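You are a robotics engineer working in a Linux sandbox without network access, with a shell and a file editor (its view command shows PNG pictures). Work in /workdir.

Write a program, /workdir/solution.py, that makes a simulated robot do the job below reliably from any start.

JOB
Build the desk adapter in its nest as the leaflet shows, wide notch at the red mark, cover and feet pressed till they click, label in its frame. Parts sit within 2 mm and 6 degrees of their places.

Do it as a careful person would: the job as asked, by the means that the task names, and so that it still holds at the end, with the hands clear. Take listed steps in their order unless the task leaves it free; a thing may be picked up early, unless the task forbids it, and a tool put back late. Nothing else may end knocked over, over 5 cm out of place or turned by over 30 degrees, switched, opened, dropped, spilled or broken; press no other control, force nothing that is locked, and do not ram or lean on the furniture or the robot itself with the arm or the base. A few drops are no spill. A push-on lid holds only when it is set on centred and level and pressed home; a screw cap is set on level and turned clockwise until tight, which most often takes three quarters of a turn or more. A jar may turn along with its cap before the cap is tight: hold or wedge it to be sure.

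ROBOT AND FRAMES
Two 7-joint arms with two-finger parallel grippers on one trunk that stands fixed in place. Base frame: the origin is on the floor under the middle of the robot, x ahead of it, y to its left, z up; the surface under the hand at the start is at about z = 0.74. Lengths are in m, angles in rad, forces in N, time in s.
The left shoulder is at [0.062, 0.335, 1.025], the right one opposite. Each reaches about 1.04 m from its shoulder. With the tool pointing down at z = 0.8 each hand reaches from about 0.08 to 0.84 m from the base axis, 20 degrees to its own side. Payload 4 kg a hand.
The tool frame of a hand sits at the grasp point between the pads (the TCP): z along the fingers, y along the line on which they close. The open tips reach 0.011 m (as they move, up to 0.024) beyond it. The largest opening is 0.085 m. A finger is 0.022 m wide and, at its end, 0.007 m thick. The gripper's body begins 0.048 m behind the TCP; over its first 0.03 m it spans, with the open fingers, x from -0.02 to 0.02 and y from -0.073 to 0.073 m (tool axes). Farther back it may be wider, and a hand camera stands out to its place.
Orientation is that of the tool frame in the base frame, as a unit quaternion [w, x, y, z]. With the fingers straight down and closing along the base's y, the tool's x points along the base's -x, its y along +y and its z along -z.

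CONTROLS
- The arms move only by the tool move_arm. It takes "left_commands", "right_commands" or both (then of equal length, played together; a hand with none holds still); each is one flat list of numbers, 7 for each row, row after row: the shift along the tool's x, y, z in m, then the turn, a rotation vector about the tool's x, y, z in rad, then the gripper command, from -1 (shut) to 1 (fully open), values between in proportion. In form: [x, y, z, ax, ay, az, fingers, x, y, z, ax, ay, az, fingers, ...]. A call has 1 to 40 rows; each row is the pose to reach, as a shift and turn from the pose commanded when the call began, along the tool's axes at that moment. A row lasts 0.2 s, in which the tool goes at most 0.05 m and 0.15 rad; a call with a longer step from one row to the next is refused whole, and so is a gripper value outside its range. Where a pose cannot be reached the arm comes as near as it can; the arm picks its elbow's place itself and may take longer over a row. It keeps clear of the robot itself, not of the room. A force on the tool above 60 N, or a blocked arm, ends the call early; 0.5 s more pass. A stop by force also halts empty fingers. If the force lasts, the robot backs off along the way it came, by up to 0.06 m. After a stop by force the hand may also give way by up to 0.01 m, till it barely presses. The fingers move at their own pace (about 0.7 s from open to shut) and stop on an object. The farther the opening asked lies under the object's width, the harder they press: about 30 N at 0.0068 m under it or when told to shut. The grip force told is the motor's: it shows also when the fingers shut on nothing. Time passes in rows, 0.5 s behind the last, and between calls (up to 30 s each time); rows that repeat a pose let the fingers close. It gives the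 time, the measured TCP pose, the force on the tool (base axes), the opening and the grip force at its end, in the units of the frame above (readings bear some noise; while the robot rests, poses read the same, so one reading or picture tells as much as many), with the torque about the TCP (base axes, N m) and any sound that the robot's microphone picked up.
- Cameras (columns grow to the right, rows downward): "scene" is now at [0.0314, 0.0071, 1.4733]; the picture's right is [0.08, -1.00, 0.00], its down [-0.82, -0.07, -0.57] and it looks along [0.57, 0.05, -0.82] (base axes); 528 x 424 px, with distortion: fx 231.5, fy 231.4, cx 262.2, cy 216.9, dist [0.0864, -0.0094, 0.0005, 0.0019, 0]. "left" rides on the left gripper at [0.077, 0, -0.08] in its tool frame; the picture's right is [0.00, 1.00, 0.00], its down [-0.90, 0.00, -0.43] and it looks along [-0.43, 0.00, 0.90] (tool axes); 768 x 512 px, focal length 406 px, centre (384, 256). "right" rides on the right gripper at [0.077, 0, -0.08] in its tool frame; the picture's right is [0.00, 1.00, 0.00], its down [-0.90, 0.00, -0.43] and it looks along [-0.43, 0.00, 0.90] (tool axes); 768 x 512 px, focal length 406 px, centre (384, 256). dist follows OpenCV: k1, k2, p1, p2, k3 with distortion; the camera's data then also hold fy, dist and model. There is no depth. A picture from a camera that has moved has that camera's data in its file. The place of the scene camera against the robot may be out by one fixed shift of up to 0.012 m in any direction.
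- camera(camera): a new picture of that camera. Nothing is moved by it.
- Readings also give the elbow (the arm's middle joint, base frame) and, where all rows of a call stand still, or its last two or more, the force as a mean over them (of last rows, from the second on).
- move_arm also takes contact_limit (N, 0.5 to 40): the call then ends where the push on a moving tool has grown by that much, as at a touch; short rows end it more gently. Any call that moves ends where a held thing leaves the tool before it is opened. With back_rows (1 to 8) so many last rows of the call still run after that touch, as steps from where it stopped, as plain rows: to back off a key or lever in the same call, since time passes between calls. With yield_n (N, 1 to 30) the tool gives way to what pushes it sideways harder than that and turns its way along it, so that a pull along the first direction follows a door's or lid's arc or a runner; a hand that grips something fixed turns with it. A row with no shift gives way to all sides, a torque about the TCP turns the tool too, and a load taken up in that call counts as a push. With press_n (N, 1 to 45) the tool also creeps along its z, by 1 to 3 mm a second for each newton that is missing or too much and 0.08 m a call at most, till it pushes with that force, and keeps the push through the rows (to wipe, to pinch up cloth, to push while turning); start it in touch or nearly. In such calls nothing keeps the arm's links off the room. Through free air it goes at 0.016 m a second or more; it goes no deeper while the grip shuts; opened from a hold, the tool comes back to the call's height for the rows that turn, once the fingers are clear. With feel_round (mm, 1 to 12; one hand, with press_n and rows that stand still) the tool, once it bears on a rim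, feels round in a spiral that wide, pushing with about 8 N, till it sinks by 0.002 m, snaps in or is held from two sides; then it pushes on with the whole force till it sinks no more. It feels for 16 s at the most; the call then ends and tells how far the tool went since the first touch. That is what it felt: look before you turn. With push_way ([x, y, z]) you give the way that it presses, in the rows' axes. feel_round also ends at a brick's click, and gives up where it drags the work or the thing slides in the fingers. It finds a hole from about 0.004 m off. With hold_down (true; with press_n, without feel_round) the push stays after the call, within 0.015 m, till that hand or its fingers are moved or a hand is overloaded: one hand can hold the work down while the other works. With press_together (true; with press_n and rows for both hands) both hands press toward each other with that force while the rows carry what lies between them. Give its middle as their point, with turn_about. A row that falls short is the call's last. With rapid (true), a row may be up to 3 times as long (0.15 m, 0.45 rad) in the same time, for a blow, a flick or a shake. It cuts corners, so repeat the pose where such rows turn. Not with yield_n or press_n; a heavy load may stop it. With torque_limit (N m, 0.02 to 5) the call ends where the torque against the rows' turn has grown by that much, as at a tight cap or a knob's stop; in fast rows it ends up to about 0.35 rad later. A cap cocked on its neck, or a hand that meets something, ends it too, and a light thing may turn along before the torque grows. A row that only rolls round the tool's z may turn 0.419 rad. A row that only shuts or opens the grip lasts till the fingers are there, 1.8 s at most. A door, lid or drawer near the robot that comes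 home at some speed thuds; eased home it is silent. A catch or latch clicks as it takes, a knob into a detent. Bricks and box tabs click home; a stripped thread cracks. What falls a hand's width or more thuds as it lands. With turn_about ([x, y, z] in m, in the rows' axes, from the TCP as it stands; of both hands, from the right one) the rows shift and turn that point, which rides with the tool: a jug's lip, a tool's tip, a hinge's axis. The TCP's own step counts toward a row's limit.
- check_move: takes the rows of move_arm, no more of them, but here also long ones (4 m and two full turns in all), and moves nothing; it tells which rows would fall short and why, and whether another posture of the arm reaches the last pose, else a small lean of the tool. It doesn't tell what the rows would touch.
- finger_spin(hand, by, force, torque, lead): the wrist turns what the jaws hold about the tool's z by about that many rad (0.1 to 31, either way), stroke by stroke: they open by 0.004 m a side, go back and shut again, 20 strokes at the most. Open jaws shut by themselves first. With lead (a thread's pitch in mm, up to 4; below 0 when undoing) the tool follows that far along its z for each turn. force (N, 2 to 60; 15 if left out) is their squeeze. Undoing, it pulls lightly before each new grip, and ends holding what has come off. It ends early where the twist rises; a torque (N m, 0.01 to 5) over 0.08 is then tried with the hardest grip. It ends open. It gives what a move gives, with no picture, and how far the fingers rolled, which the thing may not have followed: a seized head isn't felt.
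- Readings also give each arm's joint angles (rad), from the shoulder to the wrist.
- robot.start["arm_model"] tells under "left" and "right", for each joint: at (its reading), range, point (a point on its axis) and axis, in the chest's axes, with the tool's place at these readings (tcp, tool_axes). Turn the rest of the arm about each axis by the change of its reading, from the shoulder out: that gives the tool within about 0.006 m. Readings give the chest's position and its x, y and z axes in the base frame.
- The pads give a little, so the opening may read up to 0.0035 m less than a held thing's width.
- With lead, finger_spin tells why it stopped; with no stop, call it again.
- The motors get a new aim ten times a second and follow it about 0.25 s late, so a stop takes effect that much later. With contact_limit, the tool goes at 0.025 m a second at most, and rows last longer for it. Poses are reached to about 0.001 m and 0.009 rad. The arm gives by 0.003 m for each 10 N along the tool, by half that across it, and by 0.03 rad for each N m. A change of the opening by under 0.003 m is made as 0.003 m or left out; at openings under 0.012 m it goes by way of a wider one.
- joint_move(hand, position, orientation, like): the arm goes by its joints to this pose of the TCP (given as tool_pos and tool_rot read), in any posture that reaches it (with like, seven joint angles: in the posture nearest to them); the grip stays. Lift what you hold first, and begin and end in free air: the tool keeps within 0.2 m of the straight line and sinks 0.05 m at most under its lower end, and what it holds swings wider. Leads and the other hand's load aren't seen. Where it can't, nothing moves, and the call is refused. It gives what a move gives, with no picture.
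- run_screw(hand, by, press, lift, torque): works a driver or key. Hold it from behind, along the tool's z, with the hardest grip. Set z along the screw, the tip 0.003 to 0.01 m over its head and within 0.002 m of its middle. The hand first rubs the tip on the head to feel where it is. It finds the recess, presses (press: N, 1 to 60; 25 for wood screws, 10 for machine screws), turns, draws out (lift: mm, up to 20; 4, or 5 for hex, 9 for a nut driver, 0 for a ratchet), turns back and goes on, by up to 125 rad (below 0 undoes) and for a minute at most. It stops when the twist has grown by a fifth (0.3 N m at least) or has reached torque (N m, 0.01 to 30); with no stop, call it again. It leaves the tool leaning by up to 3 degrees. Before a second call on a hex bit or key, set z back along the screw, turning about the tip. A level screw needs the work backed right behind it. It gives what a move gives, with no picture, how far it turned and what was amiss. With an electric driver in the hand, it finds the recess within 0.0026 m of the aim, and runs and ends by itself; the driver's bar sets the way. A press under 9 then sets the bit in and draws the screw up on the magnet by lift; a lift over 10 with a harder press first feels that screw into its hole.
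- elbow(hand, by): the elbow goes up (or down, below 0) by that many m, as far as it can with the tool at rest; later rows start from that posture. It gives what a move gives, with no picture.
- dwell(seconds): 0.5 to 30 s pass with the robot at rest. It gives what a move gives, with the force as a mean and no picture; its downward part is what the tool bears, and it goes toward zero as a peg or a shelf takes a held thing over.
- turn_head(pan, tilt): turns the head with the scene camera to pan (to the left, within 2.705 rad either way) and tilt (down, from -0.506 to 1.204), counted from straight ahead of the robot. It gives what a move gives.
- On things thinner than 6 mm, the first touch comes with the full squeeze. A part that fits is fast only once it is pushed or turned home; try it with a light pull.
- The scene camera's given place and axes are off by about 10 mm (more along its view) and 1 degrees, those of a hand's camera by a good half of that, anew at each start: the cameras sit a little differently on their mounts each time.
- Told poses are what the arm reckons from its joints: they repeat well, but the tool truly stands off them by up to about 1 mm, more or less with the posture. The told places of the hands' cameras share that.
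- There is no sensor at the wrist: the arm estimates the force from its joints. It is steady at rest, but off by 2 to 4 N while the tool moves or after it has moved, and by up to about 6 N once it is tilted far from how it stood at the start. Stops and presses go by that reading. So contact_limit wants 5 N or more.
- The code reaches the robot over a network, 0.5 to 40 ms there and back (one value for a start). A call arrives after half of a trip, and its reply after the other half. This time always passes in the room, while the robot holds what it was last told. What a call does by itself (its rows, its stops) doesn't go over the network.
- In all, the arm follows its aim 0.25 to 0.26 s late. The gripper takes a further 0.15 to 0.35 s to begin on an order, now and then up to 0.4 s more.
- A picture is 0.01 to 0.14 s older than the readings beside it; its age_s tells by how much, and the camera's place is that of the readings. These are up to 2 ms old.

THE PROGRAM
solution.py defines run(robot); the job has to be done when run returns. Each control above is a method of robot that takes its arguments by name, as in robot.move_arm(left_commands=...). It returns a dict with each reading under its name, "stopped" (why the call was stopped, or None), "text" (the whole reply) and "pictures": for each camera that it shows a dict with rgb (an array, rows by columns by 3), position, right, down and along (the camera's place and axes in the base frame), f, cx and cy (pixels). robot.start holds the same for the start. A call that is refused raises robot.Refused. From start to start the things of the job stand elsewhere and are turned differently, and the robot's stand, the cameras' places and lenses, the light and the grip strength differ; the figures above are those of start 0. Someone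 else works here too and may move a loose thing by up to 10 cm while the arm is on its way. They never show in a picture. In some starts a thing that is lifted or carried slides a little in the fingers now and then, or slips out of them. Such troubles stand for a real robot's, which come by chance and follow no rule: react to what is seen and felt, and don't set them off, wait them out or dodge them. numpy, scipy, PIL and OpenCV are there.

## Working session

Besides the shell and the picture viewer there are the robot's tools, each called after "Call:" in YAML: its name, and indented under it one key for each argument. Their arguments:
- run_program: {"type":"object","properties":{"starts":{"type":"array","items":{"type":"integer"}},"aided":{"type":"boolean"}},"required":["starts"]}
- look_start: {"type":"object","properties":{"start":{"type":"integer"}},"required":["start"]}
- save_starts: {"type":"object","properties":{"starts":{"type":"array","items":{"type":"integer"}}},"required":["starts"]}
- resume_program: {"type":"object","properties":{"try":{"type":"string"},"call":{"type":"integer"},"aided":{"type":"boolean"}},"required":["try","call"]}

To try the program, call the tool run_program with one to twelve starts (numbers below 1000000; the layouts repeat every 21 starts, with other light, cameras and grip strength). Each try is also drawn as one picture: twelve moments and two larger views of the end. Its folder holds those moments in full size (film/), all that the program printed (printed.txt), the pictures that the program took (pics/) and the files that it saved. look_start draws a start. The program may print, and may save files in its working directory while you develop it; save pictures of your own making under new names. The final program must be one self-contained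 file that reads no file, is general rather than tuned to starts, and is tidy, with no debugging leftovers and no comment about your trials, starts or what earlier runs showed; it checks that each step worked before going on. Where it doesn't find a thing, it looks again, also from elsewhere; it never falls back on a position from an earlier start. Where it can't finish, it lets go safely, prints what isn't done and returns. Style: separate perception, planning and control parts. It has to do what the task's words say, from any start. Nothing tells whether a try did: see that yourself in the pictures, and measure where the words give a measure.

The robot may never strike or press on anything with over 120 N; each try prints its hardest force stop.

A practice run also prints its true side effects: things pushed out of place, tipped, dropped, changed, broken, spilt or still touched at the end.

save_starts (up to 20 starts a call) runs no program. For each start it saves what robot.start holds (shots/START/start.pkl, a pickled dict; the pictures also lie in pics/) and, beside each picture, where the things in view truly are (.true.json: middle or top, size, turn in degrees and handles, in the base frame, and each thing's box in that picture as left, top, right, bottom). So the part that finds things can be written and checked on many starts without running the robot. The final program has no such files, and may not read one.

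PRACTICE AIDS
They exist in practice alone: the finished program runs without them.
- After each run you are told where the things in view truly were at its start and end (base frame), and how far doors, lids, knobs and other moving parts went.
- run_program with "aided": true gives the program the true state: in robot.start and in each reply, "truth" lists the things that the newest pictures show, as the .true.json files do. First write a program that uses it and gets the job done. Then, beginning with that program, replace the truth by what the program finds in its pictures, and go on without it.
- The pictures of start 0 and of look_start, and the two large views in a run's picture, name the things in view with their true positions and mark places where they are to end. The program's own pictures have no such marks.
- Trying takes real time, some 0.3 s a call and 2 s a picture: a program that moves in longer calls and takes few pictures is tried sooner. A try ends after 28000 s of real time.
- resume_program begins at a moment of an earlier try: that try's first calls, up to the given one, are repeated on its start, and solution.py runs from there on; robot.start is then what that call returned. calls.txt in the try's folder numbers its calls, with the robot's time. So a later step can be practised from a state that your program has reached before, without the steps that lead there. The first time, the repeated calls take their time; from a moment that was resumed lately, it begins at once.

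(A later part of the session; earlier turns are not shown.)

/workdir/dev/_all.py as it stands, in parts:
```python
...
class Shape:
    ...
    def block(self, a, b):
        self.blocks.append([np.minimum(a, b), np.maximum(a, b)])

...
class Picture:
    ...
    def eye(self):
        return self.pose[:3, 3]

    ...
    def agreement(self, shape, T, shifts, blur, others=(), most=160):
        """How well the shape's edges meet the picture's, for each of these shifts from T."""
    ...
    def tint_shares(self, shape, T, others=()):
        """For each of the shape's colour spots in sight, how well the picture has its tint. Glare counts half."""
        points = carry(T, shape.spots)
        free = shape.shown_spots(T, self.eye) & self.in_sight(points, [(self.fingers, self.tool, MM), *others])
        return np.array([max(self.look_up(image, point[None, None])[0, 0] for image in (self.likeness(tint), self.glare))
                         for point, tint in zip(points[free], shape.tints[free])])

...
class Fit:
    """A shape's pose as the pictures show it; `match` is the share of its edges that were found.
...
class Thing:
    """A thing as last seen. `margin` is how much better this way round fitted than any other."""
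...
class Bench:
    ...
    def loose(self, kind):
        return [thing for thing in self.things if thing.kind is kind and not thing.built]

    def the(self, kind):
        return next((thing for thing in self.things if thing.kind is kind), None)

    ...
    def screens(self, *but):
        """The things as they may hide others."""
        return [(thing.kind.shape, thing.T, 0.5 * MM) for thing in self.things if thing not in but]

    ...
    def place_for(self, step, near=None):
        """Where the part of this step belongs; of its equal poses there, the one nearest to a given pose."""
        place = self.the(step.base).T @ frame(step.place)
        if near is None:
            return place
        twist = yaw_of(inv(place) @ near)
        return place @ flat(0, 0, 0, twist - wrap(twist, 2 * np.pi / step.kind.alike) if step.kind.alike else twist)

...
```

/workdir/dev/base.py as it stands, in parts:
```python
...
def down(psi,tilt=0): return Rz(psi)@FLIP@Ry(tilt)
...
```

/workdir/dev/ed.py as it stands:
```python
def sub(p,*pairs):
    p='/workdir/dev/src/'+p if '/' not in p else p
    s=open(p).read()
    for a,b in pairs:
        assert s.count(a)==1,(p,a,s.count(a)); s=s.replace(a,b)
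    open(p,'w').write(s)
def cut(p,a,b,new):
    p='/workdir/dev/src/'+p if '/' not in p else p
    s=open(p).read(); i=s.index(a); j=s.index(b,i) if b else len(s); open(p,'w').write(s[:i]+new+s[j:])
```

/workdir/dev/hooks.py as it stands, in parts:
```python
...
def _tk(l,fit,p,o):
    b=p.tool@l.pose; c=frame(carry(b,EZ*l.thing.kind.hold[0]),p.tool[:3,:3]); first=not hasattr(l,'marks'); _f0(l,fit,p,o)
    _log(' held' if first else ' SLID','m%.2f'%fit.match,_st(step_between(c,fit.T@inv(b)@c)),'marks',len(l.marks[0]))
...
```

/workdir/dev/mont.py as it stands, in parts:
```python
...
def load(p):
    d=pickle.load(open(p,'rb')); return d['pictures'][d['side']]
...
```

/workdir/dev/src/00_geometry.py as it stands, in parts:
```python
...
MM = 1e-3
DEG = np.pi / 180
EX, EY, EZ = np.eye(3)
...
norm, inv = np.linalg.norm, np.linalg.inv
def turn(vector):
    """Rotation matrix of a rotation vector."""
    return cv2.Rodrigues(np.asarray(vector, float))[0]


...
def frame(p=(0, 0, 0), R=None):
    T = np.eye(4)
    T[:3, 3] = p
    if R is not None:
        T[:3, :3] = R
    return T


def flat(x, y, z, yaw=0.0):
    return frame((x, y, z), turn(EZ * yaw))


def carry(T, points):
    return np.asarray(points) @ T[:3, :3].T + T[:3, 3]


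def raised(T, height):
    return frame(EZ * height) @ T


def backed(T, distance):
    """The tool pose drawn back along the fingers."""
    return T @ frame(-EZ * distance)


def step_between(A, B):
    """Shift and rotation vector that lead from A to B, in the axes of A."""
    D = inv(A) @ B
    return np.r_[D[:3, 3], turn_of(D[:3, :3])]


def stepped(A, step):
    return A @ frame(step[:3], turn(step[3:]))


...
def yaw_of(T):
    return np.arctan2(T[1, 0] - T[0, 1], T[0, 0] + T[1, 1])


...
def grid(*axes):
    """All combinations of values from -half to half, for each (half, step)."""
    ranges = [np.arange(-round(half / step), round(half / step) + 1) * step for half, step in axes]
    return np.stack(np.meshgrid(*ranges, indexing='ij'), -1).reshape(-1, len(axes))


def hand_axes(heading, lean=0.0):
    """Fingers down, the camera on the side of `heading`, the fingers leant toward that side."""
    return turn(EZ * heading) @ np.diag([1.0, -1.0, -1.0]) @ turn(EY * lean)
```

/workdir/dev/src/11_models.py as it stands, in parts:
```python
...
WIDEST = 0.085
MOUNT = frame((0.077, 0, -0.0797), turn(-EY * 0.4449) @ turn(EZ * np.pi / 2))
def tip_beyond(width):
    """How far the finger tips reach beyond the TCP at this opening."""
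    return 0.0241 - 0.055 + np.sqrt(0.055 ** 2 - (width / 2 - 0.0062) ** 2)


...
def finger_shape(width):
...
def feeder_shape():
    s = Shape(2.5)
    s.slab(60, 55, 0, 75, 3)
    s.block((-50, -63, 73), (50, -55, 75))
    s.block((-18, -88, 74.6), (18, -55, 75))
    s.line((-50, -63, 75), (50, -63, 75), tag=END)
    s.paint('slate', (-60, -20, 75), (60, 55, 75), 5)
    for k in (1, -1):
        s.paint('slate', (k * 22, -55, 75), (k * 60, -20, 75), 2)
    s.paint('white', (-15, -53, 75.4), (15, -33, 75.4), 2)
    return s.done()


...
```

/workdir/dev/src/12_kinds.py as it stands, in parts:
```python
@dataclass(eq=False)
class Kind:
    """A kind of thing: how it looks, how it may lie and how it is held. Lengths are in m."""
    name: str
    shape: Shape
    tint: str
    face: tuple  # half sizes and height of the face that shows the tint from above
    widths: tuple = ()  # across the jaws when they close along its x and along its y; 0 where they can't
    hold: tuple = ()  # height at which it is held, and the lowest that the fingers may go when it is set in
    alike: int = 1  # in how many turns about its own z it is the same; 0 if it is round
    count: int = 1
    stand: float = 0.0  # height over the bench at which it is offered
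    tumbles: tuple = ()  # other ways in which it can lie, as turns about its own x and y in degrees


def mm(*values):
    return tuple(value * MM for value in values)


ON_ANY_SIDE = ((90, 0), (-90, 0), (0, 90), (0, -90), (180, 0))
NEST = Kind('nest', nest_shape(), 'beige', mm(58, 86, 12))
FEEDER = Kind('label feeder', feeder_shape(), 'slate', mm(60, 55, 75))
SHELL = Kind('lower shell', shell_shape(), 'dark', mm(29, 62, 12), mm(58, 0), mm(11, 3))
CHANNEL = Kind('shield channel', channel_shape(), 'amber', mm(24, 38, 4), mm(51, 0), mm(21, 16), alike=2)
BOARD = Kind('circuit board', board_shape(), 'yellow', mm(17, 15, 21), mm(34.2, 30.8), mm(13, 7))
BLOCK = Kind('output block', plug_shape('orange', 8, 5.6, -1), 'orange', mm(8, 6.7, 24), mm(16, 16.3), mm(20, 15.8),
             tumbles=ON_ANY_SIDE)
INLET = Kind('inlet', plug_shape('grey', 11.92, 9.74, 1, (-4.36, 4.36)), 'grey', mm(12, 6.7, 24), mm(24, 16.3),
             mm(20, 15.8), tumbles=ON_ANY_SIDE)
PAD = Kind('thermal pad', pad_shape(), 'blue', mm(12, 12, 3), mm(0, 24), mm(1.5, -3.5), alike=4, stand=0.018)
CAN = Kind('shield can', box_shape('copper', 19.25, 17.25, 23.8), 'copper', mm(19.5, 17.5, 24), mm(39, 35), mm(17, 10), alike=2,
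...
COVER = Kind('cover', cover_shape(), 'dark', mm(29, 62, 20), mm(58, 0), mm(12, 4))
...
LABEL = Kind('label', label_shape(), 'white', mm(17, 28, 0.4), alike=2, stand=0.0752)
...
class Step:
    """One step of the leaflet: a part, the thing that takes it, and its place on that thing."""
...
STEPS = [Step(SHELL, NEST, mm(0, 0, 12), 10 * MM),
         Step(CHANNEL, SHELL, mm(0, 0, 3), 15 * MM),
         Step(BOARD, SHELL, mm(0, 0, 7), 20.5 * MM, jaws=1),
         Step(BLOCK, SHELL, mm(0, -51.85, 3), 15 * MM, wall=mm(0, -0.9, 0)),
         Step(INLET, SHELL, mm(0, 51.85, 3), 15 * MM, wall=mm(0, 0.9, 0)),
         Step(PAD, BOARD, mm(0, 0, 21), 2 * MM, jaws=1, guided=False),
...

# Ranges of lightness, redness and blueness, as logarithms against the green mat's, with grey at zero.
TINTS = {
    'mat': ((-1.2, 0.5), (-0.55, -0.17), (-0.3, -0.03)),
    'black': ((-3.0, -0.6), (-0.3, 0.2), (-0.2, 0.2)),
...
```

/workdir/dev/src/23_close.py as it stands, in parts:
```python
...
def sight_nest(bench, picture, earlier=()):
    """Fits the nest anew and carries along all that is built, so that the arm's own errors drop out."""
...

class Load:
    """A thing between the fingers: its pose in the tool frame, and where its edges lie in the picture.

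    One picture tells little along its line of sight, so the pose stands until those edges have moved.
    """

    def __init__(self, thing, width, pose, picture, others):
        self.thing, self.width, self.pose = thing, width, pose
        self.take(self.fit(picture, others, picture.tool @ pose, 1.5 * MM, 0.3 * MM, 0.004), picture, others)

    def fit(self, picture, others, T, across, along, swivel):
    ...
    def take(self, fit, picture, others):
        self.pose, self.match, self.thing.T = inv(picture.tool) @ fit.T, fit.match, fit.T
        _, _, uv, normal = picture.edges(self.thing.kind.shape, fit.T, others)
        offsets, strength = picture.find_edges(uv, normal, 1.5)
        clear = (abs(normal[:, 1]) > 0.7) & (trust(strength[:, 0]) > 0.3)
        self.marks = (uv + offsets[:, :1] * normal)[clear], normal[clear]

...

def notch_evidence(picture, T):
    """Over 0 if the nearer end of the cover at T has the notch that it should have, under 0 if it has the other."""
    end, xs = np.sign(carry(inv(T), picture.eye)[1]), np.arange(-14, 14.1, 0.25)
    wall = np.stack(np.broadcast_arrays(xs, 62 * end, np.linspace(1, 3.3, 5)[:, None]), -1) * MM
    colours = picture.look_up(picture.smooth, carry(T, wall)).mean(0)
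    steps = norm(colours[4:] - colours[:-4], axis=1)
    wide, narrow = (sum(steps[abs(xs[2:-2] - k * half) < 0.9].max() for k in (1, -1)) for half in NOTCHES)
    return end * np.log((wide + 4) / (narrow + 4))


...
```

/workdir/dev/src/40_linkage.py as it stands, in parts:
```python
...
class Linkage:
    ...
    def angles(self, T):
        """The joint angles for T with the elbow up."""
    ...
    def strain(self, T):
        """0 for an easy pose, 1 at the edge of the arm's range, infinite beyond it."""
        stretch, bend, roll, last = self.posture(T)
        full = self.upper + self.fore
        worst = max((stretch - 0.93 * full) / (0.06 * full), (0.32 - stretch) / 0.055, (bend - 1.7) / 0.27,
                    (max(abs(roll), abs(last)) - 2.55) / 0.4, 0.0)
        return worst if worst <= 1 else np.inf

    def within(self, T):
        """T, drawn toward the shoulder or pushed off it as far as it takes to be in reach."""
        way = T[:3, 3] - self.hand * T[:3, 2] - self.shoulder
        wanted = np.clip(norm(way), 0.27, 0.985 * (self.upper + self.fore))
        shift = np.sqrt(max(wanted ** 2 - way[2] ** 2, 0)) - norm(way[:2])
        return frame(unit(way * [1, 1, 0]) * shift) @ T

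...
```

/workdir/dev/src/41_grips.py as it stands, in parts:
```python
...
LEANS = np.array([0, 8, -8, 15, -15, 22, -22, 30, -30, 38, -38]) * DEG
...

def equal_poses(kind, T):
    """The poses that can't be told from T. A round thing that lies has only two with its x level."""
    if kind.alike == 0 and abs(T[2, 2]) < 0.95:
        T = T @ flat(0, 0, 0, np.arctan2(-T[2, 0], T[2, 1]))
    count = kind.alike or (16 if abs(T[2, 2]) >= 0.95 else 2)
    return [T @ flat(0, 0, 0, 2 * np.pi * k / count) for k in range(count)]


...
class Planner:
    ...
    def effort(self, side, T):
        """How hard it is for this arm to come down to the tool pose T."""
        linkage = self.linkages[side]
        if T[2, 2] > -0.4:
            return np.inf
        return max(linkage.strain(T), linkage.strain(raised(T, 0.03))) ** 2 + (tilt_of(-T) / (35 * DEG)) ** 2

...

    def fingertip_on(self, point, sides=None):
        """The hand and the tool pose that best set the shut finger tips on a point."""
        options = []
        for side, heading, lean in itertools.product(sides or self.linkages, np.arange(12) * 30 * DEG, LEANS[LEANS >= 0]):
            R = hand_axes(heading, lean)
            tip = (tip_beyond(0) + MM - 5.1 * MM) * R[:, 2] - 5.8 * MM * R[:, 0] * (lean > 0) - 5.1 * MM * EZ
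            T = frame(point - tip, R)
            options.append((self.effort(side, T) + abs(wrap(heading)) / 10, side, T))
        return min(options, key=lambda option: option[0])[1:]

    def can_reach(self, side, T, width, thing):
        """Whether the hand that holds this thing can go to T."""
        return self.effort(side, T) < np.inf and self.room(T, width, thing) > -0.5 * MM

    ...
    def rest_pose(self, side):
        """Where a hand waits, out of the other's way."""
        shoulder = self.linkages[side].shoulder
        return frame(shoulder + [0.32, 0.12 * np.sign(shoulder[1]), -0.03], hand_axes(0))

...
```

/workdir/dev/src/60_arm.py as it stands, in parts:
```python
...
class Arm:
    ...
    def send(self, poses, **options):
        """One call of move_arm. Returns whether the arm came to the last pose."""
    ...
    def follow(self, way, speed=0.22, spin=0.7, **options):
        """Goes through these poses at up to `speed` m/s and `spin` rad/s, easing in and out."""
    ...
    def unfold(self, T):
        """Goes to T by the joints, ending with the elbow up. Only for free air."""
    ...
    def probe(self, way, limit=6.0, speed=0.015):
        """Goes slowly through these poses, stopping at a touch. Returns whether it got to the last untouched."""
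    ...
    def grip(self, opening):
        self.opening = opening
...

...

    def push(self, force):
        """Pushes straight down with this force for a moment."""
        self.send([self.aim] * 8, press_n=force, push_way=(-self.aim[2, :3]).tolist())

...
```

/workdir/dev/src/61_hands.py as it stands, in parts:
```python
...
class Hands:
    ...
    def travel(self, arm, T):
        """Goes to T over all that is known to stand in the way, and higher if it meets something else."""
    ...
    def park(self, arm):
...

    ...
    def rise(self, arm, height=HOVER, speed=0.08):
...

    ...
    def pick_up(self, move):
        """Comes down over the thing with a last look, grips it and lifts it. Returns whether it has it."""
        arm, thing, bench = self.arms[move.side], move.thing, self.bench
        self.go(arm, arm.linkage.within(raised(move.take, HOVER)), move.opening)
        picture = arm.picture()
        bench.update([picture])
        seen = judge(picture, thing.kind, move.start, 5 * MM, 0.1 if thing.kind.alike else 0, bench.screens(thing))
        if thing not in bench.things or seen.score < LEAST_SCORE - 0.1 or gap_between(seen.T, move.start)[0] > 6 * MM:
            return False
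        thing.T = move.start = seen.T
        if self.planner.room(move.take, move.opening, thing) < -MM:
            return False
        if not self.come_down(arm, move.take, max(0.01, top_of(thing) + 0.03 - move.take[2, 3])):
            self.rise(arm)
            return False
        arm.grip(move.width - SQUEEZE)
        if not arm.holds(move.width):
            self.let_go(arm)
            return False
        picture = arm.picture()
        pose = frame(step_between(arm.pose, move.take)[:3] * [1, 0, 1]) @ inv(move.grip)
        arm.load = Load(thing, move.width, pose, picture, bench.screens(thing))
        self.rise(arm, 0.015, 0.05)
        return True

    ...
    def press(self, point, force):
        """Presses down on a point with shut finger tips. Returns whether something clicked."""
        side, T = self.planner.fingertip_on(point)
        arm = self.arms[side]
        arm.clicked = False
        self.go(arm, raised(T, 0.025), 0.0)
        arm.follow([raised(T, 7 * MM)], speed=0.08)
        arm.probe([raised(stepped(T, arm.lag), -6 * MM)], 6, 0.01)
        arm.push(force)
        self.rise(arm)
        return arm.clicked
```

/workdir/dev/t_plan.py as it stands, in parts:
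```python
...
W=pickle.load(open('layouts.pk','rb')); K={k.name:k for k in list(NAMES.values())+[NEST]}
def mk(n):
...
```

View /workdir/dev/v.png

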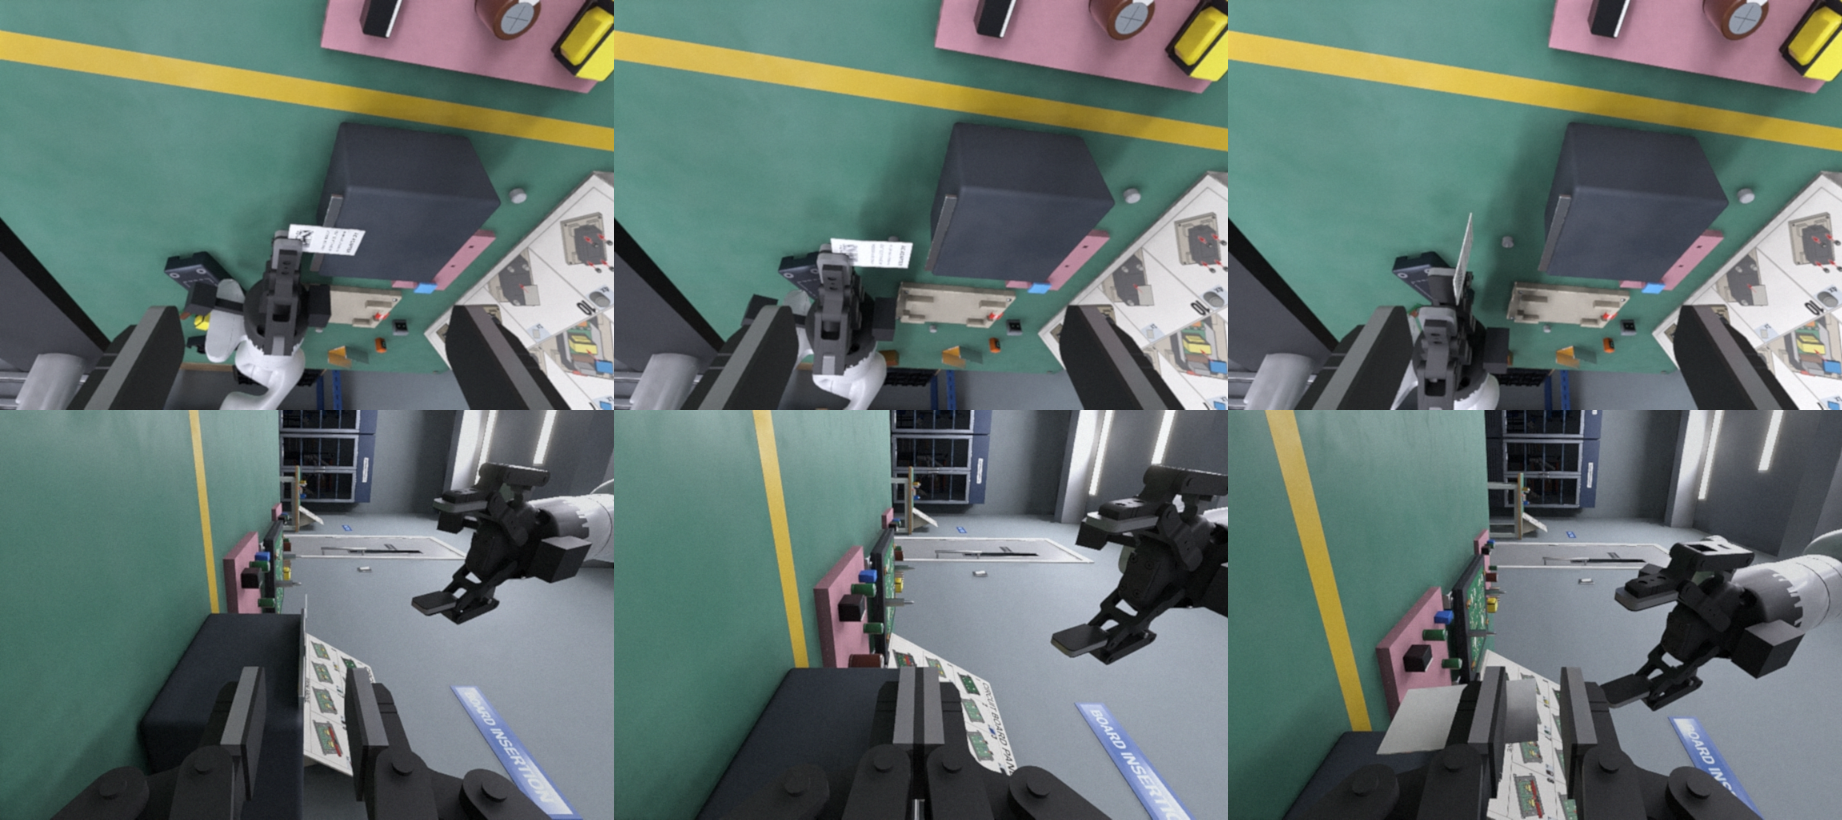

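```bash
cd /workdir/dev; python - <<'E'
from ed import *
sub('23_close.py',('''    def __init__(self, thing, width, pose, picture, others):
        self.thing, self.width, self.pose = thing, width, pose
        self.take(self.fit(picture, others, picture.tool @ pose, 1.5 * MM, 0.3 * MM, 0.004), picture, others)
''','''    def __init__(self, thing, width, pose):
        self.thing, self.width, self.pose, self.marks = thing, width, pose, None

    def first_sight(self, picture, others):
        self.take(self.fit(picture, others, picture.tool @ self.pose, 1.5 * MM, 0.3 * MM, 0.004), picture, others)
'''),("self.pose, self.match, self.thing.T = inv(picture.tool) @ fit.T, fit.match, fit.T","self.pose, self.thing.T = inv(picture.tool) @ fit.T, fit.T"),
('def notch_evidence','''def sight_label(picture, T, span, others):
    """The label near T, where it can have slid and turned only in its own plane; None if the picture doesn't show it."""
    shifts, fits = grid((span, 0.7 * MM), (span, 0.7 * MM), (0, 1)) @ T[:3, :3].T, []
    for yaw in grid((0.5, 0.05))[:, 0]:
        guess = T @ flat(0, 0, 0, yaw)
        guess = frame(shifts[picture.agreement(LABEL.shape, guess, shifts, 2.0, others).argmax()]) @ guess
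        fit = Fit(LABEL.shape, guess, [picture], (3 * MM, 3 * MM, 0.5 * MM, 0.02, 0.02, 0.1), (4, 2), others, guess)
        shares = picture.tint_shares(LABEL.shape, fit.T, others)
        fits.append((fit.match + (shares.mean() if len(shares) > 5 else 0), fit.T))
    score, T = max(fits, key=lambda pair: pair[0])
    return T if score > 1.3 else None


def notch_evidence'''))
sub('61_hands.py',('''        arm.load = Load(thing, move.width, pose, picture, bench.screens(thing))
''','''        arm.load = Load(thing, move.width, pose)
        arm.load.first_sight(picture, bench.screens(thing))
'''),('''        side, T = self.planner.fingertip_on(point)
''','''        side, T = self.planner.pressing(point)
'''))
cut('41_grips.py','    def fingertip_on','    def can_reach','''    def pressing(self, point):
        """The hand and the tool pose that best set the shut finger tips on a point."""
        poses = [fingertip_on(point, hand_axes(heading, lean)) for heading in np.arange(4) * np.pi / 2 for lean in LEANS]
        return min(itertools.product(self.linkages, poses), key=lambda pair: self.effort(*pair))

    def pinch(self, label, place):
        """How one hand, held level, takes the label by a long edge while the other watches; None if it can't."""
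        best = np.inf, None
        for side, angle, y in itertools.product(self.linkages, np.array([0, 10, 20, 30]) * DEG, mm(-18, -21)):
            other = next(name for name in self.linkages if name != side)
            edge = np.sign((self.linkages[side].shoulder - self.linkages[other].shoulder) @ label.T[:3, 0])
            along = np.array([-edge * np.cos(angle), np.sin(angle), 0])
            R = np.stack([np.cross(edge * EZ, along), edge * EZ, along], 1)
            pinch = Pinch(side, other, frame([edge * 10 * MM, y, 0] - tip_beyond(0) * along, R), edge)
            take, give = label.T @ pinch.grip, pinch.slanted(place) @ pinch.grip
            room = min(self.room(backed(take, back), pinch.opening, label, self.bench.the(FEEDER)) for back in (0, 0.02, 0.04))
            cost = sum(self.linkages[side].strain(T) for T in (take, backed(take, 0.04), give, backed(give, 0.04)))
            cost += sum(self.linkages[other].strain(pinch.watching(T)) for T in (label.T, place))
            cost += angle + (y < -20 * MM) / 2 + max(0, 1 - room / (8 * MM))
            if room > 3 * MM and self.room(take, pinch.opening, label) > MM and self.room(give, 0, label) > 0:
                best = min(best, (cost, pinch), key=lambda pair: pair[0])
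        return best[1]

''')
sub('41_grips.py',('def equal_poses','''@dataclass(eq=False)
class Pinch:
    """How the label is carried: by which hand, watched by which, and the tool's pose in the label's frame."""
    side: str
    watcher: str
    grip: np.ndarray
    edge: float  # the sign of the label's x at the edge that is held
    opening: float = 0.016

    def slanted(self, place):
        """The label with its far edge on its place, and the held edge high enough for the lower finger."""
        far = frame(-self.edge * LABEL.face[0] * EX)
        return place @ far @ frame(R=turn(-self.edge * 22 * DEG * EY)) @ inv(far)

    def watcher_axes(self, T):
        return hand_axes(yaw_of(T) + np.pi * (self.edge < 0), 25 * DEG)

    def watching(self, T):
        """The watcher's tool pose with its camera straight over a label at T, leaning away from the other hand."""
        R = self.watcher_axes(T)
        return frame(T[:3, 3] + 0.18 * EZ - R @ MOUNT[:3, 3], R)


def fingertip_on(point, R):
    """The tool pose with the axes R in which the shut finger tips, whose corners are round, stand on this point."""
    corner = -5.8 * MM * np.sign(round(R[2, 0], 2)) * R[:, 0] + (tip_beyond(0) - 5.1 * MM) * R[:, 2]
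    return frame(point - corner + 5.1 * MM * EZ, R)


def equal_poses'''))
sub('11_models.py',("    s.block((-18, -88, 74.6), (18, -55, 75))\n",""))
sub('12_kinds.py',("\n\n# Ranges of lightness","\nLABEL_STEP = Step(LABEL, COVER, mm(0, 0, 20), 0)\nLABEL_ON_FEEDER = frame(mm(0, -59, 75.2))\n\n# Ranges of lightness"))
E
cat > src/62_label.py <<'E'
class Labelling:
    """Both hands at the label: one carries it by an edge, the other watches it and pins it down."""

    def __init__(self, hands, label, pinch):
        self.hands, self.bench, self.label, self.pinch = hands, hands.bench, label, pinch
        self.arm, self.watcher = hands.arms[pinch.side], hands.arms[pinch.watcher]

    def sight(self, span):
        """Sees the label through the watcher's camera. Returns the picture, or None if it doesn't show the label."""
        picture, arm = self.watcher.picture(), self.arm
        T = sight_label(picture, self.label.T, span, [(finger_shape(round(arm.width, 4)), arm.pose, 2.5 * MM)])
        if T is None:
            return None
        self.label.T = T
        if arm.load:
            arm.load.pose = inv(arm.pose) @ T
        return picture

    def take(self):
        """Pinches the label where it overhangs the feeder, and draws it off. Returns whether it came."""
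        arm, pinch, label = self.arm, self.pinch, self.label
        ready = backed(label.T @ pinch.grip, 0.04)
        self.hands.park(self.watcher)
        self.hands.park(arm)
        arm.opening = pinch.opening
        if not (arm.unfold(arm.linkage.within(raised(ready, 0.15))) and arm.follow([ready], speed=0.12)):
            return False
        self.watcher.opening = WIDEST
        self.hands.travel(self.watcher, pinch.watching(label.T))
        if not (self.sight(8 * MM) and arm.probe([stepped(label.T @ pinch.grip, arm.lag)], 7, 0.025)):
            arm.follow([ready], speed=0.05)
            return False
        arm.grip(0.0)
        arm.load = Load(label, 0.0, inv(arm.pose) @ label.T)
        arm.follow([label.T @ frame(mm(0, -40, 12)) @ inv(label.T) @ arm.aim], speed=0.03)
        return bool(self.sight(8 * MM))

    def line_up(self):
        """Brings the label over its frame, steering by sight. Returns the tool's aim for the first touch, or None."""
        arm, pinch, bench, lags = self.arm, self.pinch, self.bench, []
        place = bench.place_for(LABEL_STEP)
        over = raised(pinch.slanted(place) @ inv(arm.load.pose), 0.02)
        self.watcher.follow([raised(self.watcher.aim, 0.06)])
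        arm.follow([raised(arm.aim, 0.025), raised(over, 0.045), over], speed=0.12)
        self.hands.travel(self.watcher, pinch.watching(place))
        for height in (8 * MM, 4 * MM, None):
            picture = self.sight(8 * MM)
            if picture is None:
                return None
            sight_cover(bench, picture)
            lags.append(arm.lag)
            aim = stepped(pinch.slanted(bench.place_for(LABEL_STEP)) @ inv(arm.load.pose), np.mean(lags[-2:], 0))
            if height:
                arm.follow([raised(aim, height)], speed=0.03)
        return aim

    def pin(self):
        """Holds the label's far edge down with the watcher's finger tips."""
        watcher, place = self.watcher, self.bench.place_for(LABEL_STEP)
        T = fingertip_on(carry(place, mm(-12 * self.pinch.edge, self.pinch.grip[1, 3] / MM / 2, 2)), self.pinch.watcher_axes(place))
        watcher.grip(0.0)
        watcher.follow([raised(T, 0.02), raised(T, 6 * MM)], speed=0.06)
        watcher.probe([raised(stepped(T, watcher.lag), -5 * MM)], 5, 0.01)
        watcher.push(8, hold_down=True)

    def release(self):
        self.arm.load = None
        self.arm.grip(5 * MM)
        self.arm.follow([backed(self.arm.aim, 0.015)], speed=0.015)
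        self.arm.follow([backed(self.arm.aim, 0.03)], speed=0.06)

    def withdraw(self):
        """Takes both hands away, and turns the level one down again."""
        self.hands.rise(self.watcher)
        self.hands.park(self.watcher)
        self.hands.rise(self.arm, 0.15, 0.15)
        self.arm.unfold(self.hands.planner.rest_pose(self.arm.side))
E
python - <<'E'
from ed import *
sub('60_arm.py',('''    def push(self, force):
        """Pushes straight down with this force for a moment."""
        self.send([self.aim] * 8, press_n=force, push_way=(-self.aim[2, :3]).tolist())''','''    def push(self, force, **options):
        """Pushes straight down with this force for a moment."""
        self.send([self.aim] * 8, press_n=force, push_way=(-self.aim[2, :3]).tolist(), **options)'''))
sub('23_close.py',('class Load:','''def sight_cover(bench, picture):
    """Fits anew the nest and, as it has some play there, the cover."""
    sight_nest(bench, picture)
    cover = bench.the(COVER)
    others = [(shape, T, 1.5 * MM) for shape, T, _ in bench.screens(cover)]
    fit = Fit(COVER.shape, cover.T, [picture], (MM, MM, 0.05 * MM, 1e-4, 1e-4, 0.01), (3, 2), others)
    if fit.match > 0.5:
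        cover.T = fit.T


class Load:'''))
sub('/workdir/dev/hooks.py',("first=not hasattr(l,'marks')","first=l.marks is None"))
E
cat > t10.py <<'E'
from t_plan import *
for n in range(21):
    b,pl=mk(n)
    for st in STEPS:
        if not b.loose(st.kind): b.things.append(Thing(st.kind,np.eye(4)))
        th=b.loose(st.kind)[0]; th.T=b.place_for(st); th.built=True
    f=b.the(FEEDER); lab=Thing(LABEL,f.T@LABEL_ON_FEEDER); b.things.append(lab); tl=[T for nm,T in W[n] if nm=='label']
    place=b.place_for(LABEL_STEP); p=pl.pinch(lab,place)
    if p is None: print(n,'NONE',lab.T[:3,3],yaw_of(lab.T)/DEG); continue
    take,give=lab.T@p.grip,p.slanted(place)@p.grip; L=pl.linkages[p.side]
    print(n,lab.T[:3,3].round(3),round(yaw_of(lab.T)/DEG),tl and (step_between(lab.T,tl[0])[:3]*1e3).round(1),p.side,round(np.arcsin(p.grip[1,2])/DEG),'y%.0f'%(p.grip[1,3]*1e3),'room %.1f %.1f'%(pl.room(take,p.opening,lab)*1e3,pl.room(give,0,lab)*1e3),np.round([L.strain(take),L.strain(give),L.strain(backed(give,.04))]+[pl.linkages[p.watcher].strain(p.watching(T)) for T in(lab.T,place)],2),np.round(L.angles(take),1)[4:],np.round(L.angles(give),1)[4:])
E
python build.py; python t10.py
```

```text
2159 lines
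0 [0.529 0.36  0.815] -88 [-0.9 -0.  -0.2] right 20 y-26 room 7.8 1.6 [0.   0.   0.16 0.   0.  ] [ 0.5 -1.3  1.4] [ 1.  -1.1  1.5]
1 [0.536 0.276 0.815] -91 [-0.  -0.  -0.2] right 30 y-30 room 8.4 0.8 [0.   0.17 0.41 0.   0.  ] [ 0.2 -1.5  1.6] [ 1.  -1.2  1.7]
2 [0.536 0.384 0.815] -95 [ 0.8 -0.1 -0.2] right 20 y-26 room 7.8 1.6 [0.   0.   0.16 0.   0.  ] [ 0.2 -1.3  1.5] [ 1.  -1.1  1.5]
3 [0.47  0.345 0.815] -80 [ 0.5  0.1 -0.2] right 20 y-26 room 7.8 1.6 [0.   0.   0.02 0.   0.  ] [ 0.6 -1.4  1.5] [ 1.1 -1.   1.4]
4 [0.45  0.36  0.815] -80 [-0.5  0.3 -0.2] right 20 y-26 room 7.8 1.6 [0.   0.   0.16 0.   0.  ] [ 0.6 -1.4  1.5] [ 1.  -1.1  1.5]
5 [0.485 0.433 0.815] -105 [ 1.2  0.4 -0.2] right 20 y-26 room 7.8 1.6 [0. 0. 0. 0. 0.] [-0.2 -1.2  1.6] [ 0.9 -1.1  1.5]
6 [0.478 0.246 0.815] -58 [ 1.1  0.1 -0.2] right 30 y-30 room 8.4 0.8 [0.   0.34 0.63 0.   0.  ] [ 1.1 -1.5  1.4] [ 0.9 -1.3  1.8]
7 [0.511 0.481 0.815] -79 [ 0.5 -0.1 -0.2] right 20 y-26 room 7.8 1.6 [0. 0. 0. 0. 0.] [ 0.6 -1.   1.2] [ 0.8 -1.   1.5]
8 [0.491 0.364 0.815] -85 [-0.8 -0.1 -0.2] right 20 y-26 room 7.8 1.6 [0. 0. 0. 0. 0.] [ 0.5 -1.3  1.5] [ 0.9 -1.   1.5]
9 [0.516 0.335 0.815] -84 [-0.7  0.8 -0.2] right 20 y-26 room 7.8 1.6 [0.   0.   0.16 0.   0.  ] [ 0.6 -1.4  1.4] [ 1.  -1.1  1.5]
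10 [0.457 0.236 0.815] -72 [ 0.7 -1.  -0.2] left 20 y-26 room 7.8 1.6 [0.   0.37 0.6  0.   0.  ] [-1.5  1.5 -1. ] [ 1.1 -1.1  1.6]
11 [0.497 0.401 0.815] -74 [-0.2 -0.1 -0.2] right 20 y-26 room 7.8 1.6 [0. 0. 0. 0. 0.] [ 0.8 -1.2  1.3] [ 0.9 -1.   1.5]
12 [0.47  0.388 0.815] -90 [ 0.  -0.  -0.2] right 20 y-26 room 7.8 1.6 [0. 0. 0. 0. 0.] [ 0.3 -1.3  1.5] [ 0.9 -1.   1.5]
13 [0.555 0.305 0.815] -85 [-0.8 -0.1 -0.2] right 30 y-30 room 8.4 0.8 [0.  0.  0.1 0.  0. ] [ 0.4 -1.4  1.5] [ 0.9 -1.1  1.6]
14 [0.498 0.423 0.815] -76 [ 0.8  0.2 -0.2] right 20 y-26 room 7.8 1.6 [0. 0. 0. 0. 0.] [ 0.7 -1.2  1.3] [ 0.9 -1.   1.5]
15 [0.51  0.374 0.815] -97 [-0.2 -0.4 -0.2] right 20 y-26 room 7.8 1.6 [0.   0.   0.15 0.   0.  ] [ 0.1 -1.3  1.5] [ 1.  -1.1  1.5]
16 [0.553 0.32  0.815] -106 [ 0.2 -0.1 -0.2] right 30 y-30 room 8.4 0.8 [0.   0.   0.09 0.   0.  ] [-0.3 -1.4  1.6] [ 0.8 -1.1  1.6]
17 [0.469 0.315 0.815] -103 [ 0.5 -0.3 -0.2] right 30 y-30 room 8.4 0.8 [0.   0.   0.09 0.   0.  ] [-0.4 -1.5  1.6] [ 0.8 -1.1  1.6]
18 [0.502 0.372 0.815] -92 [-0.1 -0.  -0.2] right 20 y-26 room 7.8 1.6 [0.   0.   0.02 0.   0.  ] [ 0.3 -1.3  1.5] [ 1.1 -1.   1.4]
19 [0.585 0.325 0.815] -81 [ 0.3 -0.7 -0.2] right 30 y-30 room 8.4 0.8 [0.   0.   0.08 0.   0.  ] [ 0.5 -1.3  1.4] [ 0.9 -1.1  1.6]
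20 [0.518 0.272 0.815] -83 [-0.6  0.7 -0.2] right 30 y-30 room 8.4 0.8 [0.   0.34 0.63 0.   0.  ] [ 0.4 -1.5  1.6] [ 0.9 -1.3  1.8]
```

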